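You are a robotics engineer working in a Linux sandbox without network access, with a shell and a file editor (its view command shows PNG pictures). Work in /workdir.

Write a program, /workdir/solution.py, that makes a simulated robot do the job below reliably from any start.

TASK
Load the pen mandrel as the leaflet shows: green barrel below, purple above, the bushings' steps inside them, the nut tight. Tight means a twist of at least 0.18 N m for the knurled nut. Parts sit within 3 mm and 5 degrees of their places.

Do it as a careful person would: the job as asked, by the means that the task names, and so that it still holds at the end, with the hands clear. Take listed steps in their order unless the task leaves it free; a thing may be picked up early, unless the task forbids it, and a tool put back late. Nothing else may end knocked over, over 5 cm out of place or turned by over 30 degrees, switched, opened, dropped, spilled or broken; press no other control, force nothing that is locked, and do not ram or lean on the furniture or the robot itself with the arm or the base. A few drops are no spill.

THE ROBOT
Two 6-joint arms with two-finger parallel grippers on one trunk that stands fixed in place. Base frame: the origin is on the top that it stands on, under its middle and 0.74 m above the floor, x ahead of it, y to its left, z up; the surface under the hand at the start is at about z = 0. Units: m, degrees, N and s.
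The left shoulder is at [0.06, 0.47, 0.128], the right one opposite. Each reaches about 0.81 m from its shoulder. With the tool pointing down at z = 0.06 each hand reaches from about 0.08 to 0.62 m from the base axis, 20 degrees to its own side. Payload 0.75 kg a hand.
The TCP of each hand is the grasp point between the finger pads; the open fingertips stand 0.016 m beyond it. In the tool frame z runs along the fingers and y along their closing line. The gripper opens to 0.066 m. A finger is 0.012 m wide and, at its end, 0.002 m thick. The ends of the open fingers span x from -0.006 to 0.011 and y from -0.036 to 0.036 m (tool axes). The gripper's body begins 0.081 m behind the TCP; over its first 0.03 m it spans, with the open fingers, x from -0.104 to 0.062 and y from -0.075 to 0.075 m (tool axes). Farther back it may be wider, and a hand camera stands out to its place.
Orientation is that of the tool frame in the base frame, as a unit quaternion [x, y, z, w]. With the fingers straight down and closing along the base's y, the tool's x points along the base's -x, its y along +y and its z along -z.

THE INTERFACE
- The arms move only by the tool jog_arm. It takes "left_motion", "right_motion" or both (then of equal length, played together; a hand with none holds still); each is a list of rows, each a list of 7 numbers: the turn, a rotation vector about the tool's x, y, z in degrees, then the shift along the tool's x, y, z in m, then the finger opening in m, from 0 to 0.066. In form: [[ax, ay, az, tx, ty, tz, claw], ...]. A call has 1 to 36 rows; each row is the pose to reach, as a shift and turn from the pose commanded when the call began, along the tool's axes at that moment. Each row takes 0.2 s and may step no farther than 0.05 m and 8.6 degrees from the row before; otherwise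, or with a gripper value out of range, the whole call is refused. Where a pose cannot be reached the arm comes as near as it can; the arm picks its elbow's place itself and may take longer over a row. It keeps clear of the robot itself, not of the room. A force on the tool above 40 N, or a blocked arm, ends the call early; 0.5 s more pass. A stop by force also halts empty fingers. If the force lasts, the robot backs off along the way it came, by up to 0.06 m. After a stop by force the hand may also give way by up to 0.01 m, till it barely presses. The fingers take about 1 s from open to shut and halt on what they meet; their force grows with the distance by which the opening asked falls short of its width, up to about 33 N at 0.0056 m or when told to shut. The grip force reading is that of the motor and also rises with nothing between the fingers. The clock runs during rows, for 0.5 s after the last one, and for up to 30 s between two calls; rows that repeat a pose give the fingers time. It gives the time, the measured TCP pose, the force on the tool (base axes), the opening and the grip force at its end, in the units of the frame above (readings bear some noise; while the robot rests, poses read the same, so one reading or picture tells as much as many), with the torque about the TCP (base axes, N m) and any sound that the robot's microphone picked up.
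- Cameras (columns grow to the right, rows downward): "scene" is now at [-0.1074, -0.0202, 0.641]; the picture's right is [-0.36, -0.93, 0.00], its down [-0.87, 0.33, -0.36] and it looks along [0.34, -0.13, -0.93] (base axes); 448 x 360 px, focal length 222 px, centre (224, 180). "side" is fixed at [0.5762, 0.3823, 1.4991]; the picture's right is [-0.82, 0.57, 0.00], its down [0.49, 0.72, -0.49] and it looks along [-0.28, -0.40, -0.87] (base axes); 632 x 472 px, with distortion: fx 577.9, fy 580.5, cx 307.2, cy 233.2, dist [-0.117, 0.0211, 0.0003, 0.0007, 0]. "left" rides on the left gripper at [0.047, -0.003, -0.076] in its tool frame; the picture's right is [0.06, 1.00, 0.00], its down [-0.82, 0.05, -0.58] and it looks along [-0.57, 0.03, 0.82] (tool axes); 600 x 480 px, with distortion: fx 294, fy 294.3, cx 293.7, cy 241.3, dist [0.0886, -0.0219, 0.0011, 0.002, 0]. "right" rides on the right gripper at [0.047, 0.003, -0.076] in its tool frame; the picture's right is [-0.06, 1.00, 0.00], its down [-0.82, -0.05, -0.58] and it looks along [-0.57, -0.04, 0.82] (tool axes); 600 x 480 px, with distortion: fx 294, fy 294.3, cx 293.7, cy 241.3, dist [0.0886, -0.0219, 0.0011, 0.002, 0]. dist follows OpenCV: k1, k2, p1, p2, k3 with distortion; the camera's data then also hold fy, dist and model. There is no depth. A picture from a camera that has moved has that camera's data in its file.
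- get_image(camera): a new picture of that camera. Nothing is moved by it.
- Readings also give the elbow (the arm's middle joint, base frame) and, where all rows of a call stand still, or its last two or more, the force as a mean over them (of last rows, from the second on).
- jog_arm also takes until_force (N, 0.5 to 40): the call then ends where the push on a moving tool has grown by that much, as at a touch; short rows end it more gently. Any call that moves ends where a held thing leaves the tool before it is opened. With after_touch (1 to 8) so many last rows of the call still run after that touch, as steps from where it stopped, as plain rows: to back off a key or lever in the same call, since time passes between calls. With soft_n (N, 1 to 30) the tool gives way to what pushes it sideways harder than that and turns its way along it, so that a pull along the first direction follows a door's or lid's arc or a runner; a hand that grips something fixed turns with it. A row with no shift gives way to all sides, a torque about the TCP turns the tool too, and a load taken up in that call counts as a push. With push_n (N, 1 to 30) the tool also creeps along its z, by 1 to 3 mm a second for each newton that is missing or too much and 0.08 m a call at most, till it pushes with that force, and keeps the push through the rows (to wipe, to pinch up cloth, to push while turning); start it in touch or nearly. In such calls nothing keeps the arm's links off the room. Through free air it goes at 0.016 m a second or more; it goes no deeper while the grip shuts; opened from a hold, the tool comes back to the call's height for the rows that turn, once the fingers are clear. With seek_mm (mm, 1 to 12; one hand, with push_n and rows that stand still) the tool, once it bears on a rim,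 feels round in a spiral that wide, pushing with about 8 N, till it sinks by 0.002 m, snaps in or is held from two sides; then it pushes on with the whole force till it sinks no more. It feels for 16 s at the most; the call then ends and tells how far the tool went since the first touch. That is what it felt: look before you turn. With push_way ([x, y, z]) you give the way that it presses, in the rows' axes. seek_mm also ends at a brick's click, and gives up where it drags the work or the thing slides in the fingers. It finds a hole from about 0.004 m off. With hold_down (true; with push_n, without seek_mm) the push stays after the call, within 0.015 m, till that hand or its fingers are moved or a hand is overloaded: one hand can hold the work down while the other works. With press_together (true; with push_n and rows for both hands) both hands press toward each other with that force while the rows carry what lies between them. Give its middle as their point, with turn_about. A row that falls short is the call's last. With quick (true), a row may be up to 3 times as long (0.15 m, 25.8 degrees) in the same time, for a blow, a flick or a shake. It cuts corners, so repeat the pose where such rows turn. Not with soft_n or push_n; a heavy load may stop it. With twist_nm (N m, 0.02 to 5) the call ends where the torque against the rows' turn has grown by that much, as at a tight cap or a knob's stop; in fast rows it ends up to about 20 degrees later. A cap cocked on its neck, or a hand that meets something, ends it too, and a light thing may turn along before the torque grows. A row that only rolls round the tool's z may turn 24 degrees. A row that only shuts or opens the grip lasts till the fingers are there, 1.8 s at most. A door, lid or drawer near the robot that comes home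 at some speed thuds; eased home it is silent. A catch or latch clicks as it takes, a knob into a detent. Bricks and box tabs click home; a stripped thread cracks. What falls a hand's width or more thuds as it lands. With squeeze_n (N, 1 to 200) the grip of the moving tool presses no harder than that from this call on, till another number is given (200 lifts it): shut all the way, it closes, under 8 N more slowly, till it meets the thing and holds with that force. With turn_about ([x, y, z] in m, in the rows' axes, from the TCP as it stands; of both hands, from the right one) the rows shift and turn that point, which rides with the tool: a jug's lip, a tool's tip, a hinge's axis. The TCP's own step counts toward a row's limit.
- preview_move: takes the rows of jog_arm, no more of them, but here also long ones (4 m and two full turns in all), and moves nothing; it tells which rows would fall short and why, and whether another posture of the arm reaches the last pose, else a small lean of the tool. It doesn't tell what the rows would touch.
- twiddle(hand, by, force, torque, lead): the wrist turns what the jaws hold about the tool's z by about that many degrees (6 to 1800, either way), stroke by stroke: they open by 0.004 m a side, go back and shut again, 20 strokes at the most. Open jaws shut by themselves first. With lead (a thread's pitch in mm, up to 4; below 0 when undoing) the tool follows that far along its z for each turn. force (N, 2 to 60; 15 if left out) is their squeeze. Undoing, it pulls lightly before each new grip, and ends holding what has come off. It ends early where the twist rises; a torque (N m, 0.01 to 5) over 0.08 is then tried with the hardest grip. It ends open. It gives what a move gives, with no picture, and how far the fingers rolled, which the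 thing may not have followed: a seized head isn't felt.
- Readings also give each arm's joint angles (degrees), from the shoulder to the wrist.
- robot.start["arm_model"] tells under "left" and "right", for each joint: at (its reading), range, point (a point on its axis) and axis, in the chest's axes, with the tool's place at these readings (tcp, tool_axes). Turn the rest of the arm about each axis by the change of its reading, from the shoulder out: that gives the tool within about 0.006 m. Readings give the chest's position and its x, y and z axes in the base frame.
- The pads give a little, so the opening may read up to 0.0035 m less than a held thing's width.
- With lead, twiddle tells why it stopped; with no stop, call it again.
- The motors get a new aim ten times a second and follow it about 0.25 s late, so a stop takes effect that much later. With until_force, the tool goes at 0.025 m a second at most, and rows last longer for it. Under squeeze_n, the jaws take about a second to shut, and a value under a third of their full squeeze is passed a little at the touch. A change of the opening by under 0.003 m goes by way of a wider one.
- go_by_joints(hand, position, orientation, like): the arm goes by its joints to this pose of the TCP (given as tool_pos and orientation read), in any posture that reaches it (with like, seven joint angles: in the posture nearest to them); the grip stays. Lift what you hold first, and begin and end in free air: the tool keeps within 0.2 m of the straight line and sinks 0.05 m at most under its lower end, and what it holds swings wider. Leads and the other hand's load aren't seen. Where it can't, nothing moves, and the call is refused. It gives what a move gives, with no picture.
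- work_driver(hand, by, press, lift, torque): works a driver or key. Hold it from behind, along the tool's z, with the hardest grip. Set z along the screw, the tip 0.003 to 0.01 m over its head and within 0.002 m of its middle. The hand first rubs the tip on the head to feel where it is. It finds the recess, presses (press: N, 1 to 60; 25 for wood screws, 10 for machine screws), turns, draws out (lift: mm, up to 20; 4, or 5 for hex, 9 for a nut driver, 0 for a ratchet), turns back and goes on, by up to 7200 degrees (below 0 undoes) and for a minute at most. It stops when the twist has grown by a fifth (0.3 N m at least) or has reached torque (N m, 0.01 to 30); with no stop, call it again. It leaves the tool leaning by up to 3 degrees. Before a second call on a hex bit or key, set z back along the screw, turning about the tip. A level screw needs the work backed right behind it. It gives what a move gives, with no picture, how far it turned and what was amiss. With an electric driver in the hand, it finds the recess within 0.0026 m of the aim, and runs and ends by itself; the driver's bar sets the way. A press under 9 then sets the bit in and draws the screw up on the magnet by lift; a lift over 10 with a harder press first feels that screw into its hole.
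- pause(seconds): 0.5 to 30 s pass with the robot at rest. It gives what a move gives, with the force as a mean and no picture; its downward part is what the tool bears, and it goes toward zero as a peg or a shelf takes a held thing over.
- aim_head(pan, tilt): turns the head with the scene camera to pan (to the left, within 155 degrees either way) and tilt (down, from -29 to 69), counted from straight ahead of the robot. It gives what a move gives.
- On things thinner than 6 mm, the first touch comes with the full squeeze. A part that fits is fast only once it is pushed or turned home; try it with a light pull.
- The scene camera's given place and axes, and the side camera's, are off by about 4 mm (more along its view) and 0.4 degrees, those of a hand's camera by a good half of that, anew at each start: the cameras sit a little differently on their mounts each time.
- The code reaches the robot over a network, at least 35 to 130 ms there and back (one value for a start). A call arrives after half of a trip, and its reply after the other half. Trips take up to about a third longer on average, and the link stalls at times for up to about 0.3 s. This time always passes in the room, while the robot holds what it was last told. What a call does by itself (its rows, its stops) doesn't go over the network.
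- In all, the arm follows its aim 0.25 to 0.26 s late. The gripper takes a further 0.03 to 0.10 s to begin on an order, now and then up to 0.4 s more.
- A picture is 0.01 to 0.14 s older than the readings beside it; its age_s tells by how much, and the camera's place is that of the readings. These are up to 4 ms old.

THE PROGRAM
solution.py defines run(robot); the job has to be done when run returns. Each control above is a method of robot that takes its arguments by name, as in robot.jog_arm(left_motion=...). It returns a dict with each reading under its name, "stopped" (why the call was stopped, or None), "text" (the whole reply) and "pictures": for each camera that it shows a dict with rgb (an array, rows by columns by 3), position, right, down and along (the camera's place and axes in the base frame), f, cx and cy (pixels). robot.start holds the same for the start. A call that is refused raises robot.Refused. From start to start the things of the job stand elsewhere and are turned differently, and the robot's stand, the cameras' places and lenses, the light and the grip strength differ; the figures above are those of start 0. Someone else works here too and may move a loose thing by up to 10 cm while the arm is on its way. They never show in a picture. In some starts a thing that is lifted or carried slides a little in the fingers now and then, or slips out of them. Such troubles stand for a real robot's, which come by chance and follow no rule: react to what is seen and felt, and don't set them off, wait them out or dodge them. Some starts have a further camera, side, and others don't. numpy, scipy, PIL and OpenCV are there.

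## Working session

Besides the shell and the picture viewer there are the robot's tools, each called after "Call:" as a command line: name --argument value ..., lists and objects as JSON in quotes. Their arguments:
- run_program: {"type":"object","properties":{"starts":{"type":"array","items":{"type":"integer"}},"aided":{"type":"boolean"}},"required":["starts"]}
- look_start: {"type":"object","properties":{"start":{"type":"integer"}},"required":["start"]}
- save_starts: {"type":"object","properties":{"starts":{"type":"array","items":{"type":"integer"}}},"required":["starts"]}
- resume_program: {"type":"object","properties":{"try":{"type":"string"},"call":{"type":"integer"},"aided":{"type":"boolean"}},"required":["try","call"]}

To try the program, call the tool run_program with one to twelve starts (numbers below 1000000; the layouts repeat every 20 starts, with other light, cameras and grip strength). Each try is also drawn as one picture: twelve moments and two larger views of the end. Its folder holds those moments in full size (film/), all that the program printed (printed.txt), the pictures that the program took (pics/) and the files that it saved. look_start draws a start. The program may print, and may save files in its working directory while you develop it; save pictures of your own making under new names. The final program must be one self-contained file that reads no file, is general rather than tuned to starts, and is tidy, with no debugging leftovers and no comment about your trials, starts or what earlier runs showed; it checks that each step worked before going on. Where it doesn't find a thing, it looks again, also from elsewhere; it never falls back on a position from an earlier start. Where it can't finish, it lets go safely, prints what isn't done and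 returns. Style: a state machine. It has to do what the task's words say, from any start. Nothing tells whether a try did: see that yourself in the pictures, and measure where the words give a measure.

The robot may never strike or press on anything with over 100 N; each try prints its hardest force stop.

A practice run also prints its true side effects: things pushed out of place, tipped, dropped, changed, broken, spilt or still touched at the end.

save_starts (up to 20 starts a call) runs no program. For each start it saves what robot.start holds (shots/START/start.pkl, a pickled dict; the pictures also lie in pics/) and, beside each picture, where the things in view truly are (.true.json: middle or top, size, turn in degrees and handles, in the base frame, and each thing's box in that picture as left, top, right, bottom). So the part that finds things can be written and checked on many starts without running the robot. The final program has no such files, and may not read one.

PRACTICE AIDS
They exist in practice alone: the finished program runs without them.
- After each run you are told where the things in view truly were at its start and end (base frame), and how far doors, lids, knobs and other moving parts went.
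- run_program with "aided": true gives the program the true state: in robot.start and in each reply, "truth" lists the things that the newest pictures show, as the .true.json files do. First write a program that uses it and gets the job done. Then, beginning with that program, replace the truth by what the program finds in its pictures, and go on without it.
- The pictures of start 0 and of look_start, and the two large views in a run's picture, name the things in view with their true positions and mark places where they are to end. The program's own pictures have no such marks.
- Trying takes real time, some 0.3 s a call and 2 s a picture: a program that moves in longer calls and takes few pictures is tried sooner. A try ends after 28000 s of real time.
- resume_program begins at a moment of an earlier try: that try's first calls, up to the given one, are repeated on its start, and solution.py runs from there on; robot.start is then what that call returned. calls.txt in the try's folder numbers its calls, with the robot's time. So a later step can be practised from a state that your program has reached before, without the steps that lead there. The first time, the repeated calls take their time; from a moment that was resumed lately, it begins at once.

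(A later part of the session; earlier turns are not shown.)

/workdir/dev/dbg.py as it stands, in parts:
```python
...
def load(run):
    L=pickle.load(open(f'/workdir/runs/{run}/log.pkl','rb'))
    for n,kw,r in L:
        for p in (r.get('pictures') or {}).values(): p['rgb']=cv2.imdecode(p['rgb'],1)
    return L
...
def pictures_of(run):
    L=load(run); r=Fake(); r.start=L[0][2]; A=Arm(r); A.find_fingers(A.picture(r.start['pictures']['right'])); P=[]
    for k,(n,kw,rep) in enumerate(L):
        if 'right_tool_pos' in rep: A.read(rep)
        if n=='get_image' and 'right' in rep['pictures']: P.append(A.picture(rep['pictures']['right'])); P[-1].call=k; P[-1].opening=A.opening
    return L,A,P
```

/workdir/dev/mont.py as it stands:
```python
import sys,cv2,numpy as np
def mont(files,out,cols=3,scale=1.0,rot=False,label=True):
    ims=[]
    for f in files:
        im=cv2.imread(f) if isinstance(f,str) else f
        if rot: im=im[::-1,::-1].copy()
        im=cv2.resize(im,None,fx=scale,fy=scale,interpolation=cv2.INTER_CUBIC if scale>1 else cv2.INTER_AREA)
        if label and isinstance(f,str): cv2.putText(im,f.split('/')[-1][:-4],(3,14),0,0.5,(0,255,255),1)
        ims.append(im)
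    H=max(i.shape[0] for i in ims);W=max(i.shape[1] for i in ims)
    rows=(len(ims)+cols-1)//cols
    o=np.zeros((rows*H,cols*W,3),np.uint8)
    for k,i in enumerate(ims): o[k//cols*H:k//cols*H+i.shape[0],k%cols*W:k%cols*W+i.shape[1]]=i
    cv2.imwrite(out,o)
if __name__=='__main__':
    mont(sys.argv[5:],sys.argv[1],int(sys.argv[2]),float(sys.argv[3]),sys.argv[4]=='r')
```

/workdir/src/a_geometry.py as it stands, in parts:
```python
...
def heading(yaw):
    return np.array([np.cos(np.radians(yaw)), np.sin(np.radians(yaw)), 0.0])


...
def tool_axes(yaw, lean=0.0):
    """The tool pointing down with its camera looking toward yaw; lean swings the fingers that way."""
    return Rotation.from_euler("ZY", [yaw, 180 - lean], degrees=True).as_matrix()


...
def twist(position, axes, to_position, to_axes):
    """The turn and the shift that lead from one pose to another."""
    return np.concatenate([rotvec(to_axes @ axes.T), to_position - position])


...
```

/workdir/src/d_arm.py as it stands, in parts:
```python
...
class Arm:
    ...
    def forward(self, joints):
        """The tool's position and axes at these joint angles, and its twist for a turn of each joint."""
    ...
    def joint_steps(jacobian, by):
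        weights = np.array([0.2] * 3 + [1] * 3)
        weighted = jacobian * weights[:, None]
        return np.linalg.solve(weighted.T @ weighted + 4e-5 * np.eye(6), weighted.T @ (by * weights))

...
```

View /workdir/view/a.png

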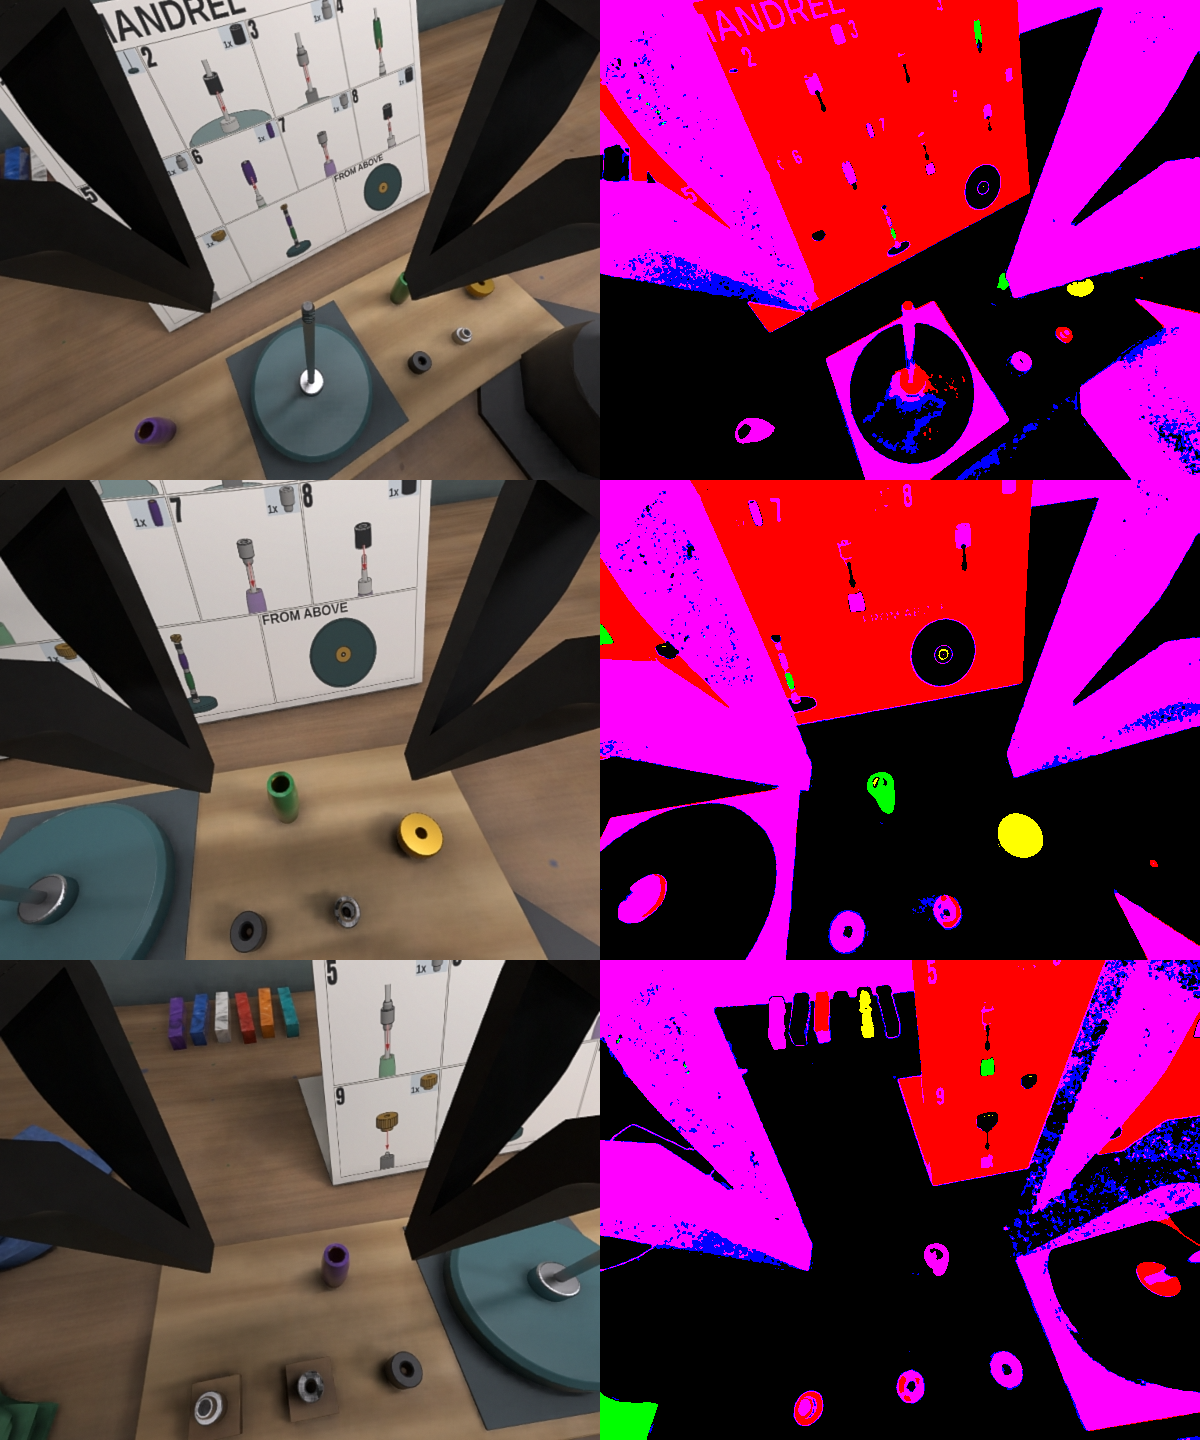

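```bash
cd /workdir/dev && cat > t21.py <<'E'
from dbg import *
L,A,P=pictures_of('008_start1')
m=L[0][2]['arm_model']['right']; print(m['range'], m['at'])
def ik(p,R,q=None):
    q=A.reading[0].copy() if q is None else q
    for i in range(60):
        a,b,J=A.forward(q); d=A.joint_steps(J,twist(a,b,p,R)); q=q+d*min(1,.3/abs(d).max())
    return np.degrees(q)
for r in (.13,.16,.2,.28,.33,.38,.42,.48):
    print(r,[ik(np.array([.06,-.47,z])+r*heading(60),tool_axes(60))[[1,2,4]].round().tolist() for z in (.03,.1,.2,.28,.31)])
for n,kw,r in L:
    if n=='preview_move': print(r['text'][:300]); 
for run in ('008_start2','008_start3','008_start6','008_start14','008_start16'):
    t=[r['text'][:400] for n,kw,r in load(run) if n=='preview_move']
    if t: print(run); [print(i,x) for i,x in enumerate(t) if i%5==0 or i in (21,22,16,17,26,27)]; break
E
python t21.py
```

```text
[[-175.0, 175.0], [-104.0, 70.0], [0.0, 0.0], [2.0, 178.0], [-175.0, 175.0], [-105.0, 126.0], [-175.0, 175.0]] [0.21, -3.8, 0.0, 99.24, -0.25, 85.43, 0.21]
0.13 [[-32.0, 160.0, 52.0], [-42.0, 150.0, 72.0], [-45.0, 132.0, 93.0], [-42.0, 115.0, 107.0], [-40.0, 108.0, 112.0]]
0.16 [[-24.0, 155.0, 49.0], [-34.0, 146.0, 69.0], [-38.0, 128.0, 90.0], [-36.0, 112.0, 105.0], [-35.0, 105.0, 110.0]]
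0.2 [[-15.0, 148.0, 47.0], [-25.0, 140.0, 65.0], [-30.0, 124.0, 87.0], [-29.0, 107.0, 102.0], [-28.0, 101.0, 107.0]]
0.28 [[-1.0, 132.0, 48.0], [-9.0, 126.0, 64.0], [-15.0, 111.0, 84.0], [-14.0, 95.0, 99.0], [-13.0, 88.0, 105.0]]
0.33 [[7.0, 122.0, 51.0], [-0.0, 115.0, 65.0], [-5.0, 101.0, 84.0], [-5.0, 86.0, 99.0], [-4.0, 78.0, 105.0]]
0.38 [[15.0, 110.0, 55.0], [9.0, 104.0, 67.0], [4.0, 90.0, 86.0], [5.0, 74.0, 101.0], [7.0, 66.0, 108.0]]
0.42 [[21.0, 100.0, 59.0], [16.0, 94.0, 70.0], [12.0, 80.0, 88.0], [14.0, 62.0, 104.0], [16.0, 52.0, 112.0]]
0.48 [[31.0, 83.0, 66.0], [27.0, 77.0, 77.0], [25.0, 60.0, 95.0], [32.0, 33.0, 115.0], [46.0, -0.0, 134.0]]
right hand would fall short: row 1 (row 1: the arm would meet the robot's body; short by 0.075 m and 46.0 degrees; no clear posture reaches the last pose from here)
right hand would fall short: row 1 (row 1: the arm would meet the robot's body; short by 0.075 m and 46.0 degrees; no clear posture reaches the last pose from here)
right hand would fall short: row 1 (row 1: the arm would meet the robot's body; short by 0.075 m and 46.0 degrees; no clear posture reaches the last pose from here)
right hand would fall short: row 1 (row 1: the arm would meet the robot's body; short by 0.076 m and 47.0 degrees; no clear posture reaches the last pose from here)
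right hand would fall short: row 1 (row 1: the arm would meet the robot's body; short by 0.076 m and 48.0 degrees; no clear posture reaches the last pose from here)
right hand would fall short: row 1 (row 1: the arm would meet the robot's body; short by 0.074 m and 31.0 degrees; no clear posture reaches the last pose from here)
right hand would fall short: row 1 (row 1: the arm would meet the robot's body; short by 0.074 m and 31.0 degrees; no clear posture reaches the last pose from here)
right hand would fall short: row 1 (row 1: the arm would meet the robot's body; short by 0.074 m and 31.0 degrees; no clear posture reaches the last pose from here)
right hand would fall short: row 1 (row 1: the arm would meet the robot's body; short by 0.075 m and 31.0 degrees; no clear posture reaches the last pose from here)
right hand would fall short: row 1 (row 1: the arm would meet the robot's body; short by 0.075 m and 32.0 degrees; no clear posture reaches the last pose from here)
right hand would fall short: row 1 (row 1: the arm would meet the robot's body; short by 0.072 m and 15.0 degrees; no clear posture reaches the last pose from here)
right hand would fall short: row 1 (row 1: the arm would meet the robot's body; short by 0.072 m and 15.0 degrees; no clear posture reaches the last pose from here)
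right hand would fall short: row 1 (row 1: the arm would meet the robot's body; short by 0.072 m and 16.0 degrees; no clear posture reaches the last pose from here)
right hand would fall short: row 1 (row 1: the arm would meet the robot's body; short by 0.073 m and 16.0 degrees; no clear posture reaches the last pose from here)
right hand would fall short: row 1 (row 1: the arm would meet the robot's body; short by 0.073 m and 18.0 degrees; no clear posture reaches the last pose from here)
right hand would fall short: row 1 (row 1: the arm would meet the robot's body; short by 0.052 m and 0.0 degrees; no clear posture reaches the last pose from here)
right hand would fall short: row 1 (row 1: the arm would meet the robot's body; short by 0.052 m and 2.0 degrees; no clear posture reaches the last pose from here)
right hand would fall short: row 1 (row 1: the arm would meet the robot's body; short by 0.052 m and 3.0 degrees; no clear posture reaches the last pose from here)
right hand would fall short: row 1 (row 1: the arm would meet the robot's body; short by 0.051 m and 5.0 degrees; no clear posture reaches the last pose from here)
right hand would fall short: row 1 (row 1: the arm would meet the robot's body; short by 0.052 m and 7.0 degrees; no clear posture reaches the last pose from here)
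right hand would fall short: row 1 (row 1: the arm would meet the robot's body; short by 0.006 m and 1.0 degrees; no clear posture reaches the last pose from here; it does with the tool turned by [-15.0, 3.0, 0.0] degrees about the base axes)
every row is in reach
every row is in reach
every row is in reach
every row is in reach
right hand would fall short: row 1 (row 1: the arm would meet the robot's body; short by 0.03 m and 13.0 degrees; no clear posture reaches the last pose from here)
right hand would fall short: row 1 (row 1: the arm would meet the robot's body; short by 0.026 m and 11.0 degrees; no clear posture reaches the last pose from here)
right hand would fall short: row 1 (row 1: the arm would meet the robot's body; short by 0.022 m and 9.0 degrees; no clear posture reaches the last pose from here)
right hand would fall short: row 1 (row 1: the arm would meet the robot's body; short by 0.022 m and 9.0 degrees; no clear posture reaches the last pose from here)
right hand would fall short: row 1 (row 1: the arm would meet the robot's body; short by 0.024 m and 10.0 degrees; no clear posture reaches the last pose from here)
right hand would fall short: row 1 (row 1: the arm would meet the robot's body; short by 0.05 m and 31.0 degrees; no clear posture reaches the last pose from here)
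right hand would fall short: row 1 (row 1: the arm would meet the robot's body; short by 0.05 m and 31.0 degrees; no clear posture reaches the last pose from here)
right hand would fall short: row 1 (row 1: the arm would meet the robot's body; short by 0.05 m and 31.0 degrees; no clear posture reaches the last pose from here)
right hand would fall short: row 1 (row 1: the arm would meet the robot's body; short by 0.049 m and 31.0 degrees; no clear posture reaches the last pose from here)
right hand would fall short: row 1 (row 1: the arm would meet the robot's body; short by 0.049 m and 31.0 degrees; no clear posture reaches the last pose from here)
right hand would fall short: row 1 (row 1: the arm would meet the robot's body; short by 0.063 m and 52.0 degrees; no clear posture reaches the last pose from here)
right hand would fall short: row 1 (row 1: the arm would meet the robot's body; short by 0.064 m and 52.0 degrees; no clear posture reaches the last pose from here)
right hand would fall short: row 1 (row 1: the arm would meet the robot's body; short by 0.064 m and 53.0 degrees; no clear posture reaches the last pose from here)
right hand would fall short: row 1 (row 1: the arm would meet the robot's body; short by 0.064 m and 53.0 degrees; no clear posture reaches the last pose from here)
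right hand would fall short: row 1 (row 1: the arm would meet the robot's body; short by 0.065 m and 53.0 degrees; no clear posture reaches the last pose from here)
right hand would fall short: row 1 (row 1: the arm would meet the robot's body; short by 0.072 m and 74.0 degrees; no clear posture reaches the last pose from here)
right hand would fall short: row 1 (row 1: the arm would meet the robot's body; short by 0.073 m and 75.0 degrees; no clear posture reaches the last pose from here)
right hand would fall short: row 1 (row 1: the arm would meet the robot's body; short by 0.073 m and 76.0 degrees; no clear posture reaches the last pose from here)
right hand would fall short: row 1 (row 1: the arm would meet the robot's body; short by 0.074 m and 76.0 degrees; no clear posture reaches the last pose from here)
right hand would fall short: row 1 (row 1: the arm would meet the robot's body; short by 0.074 m and 76.0 degrees; no clear posture reaches the last pose from here)
```

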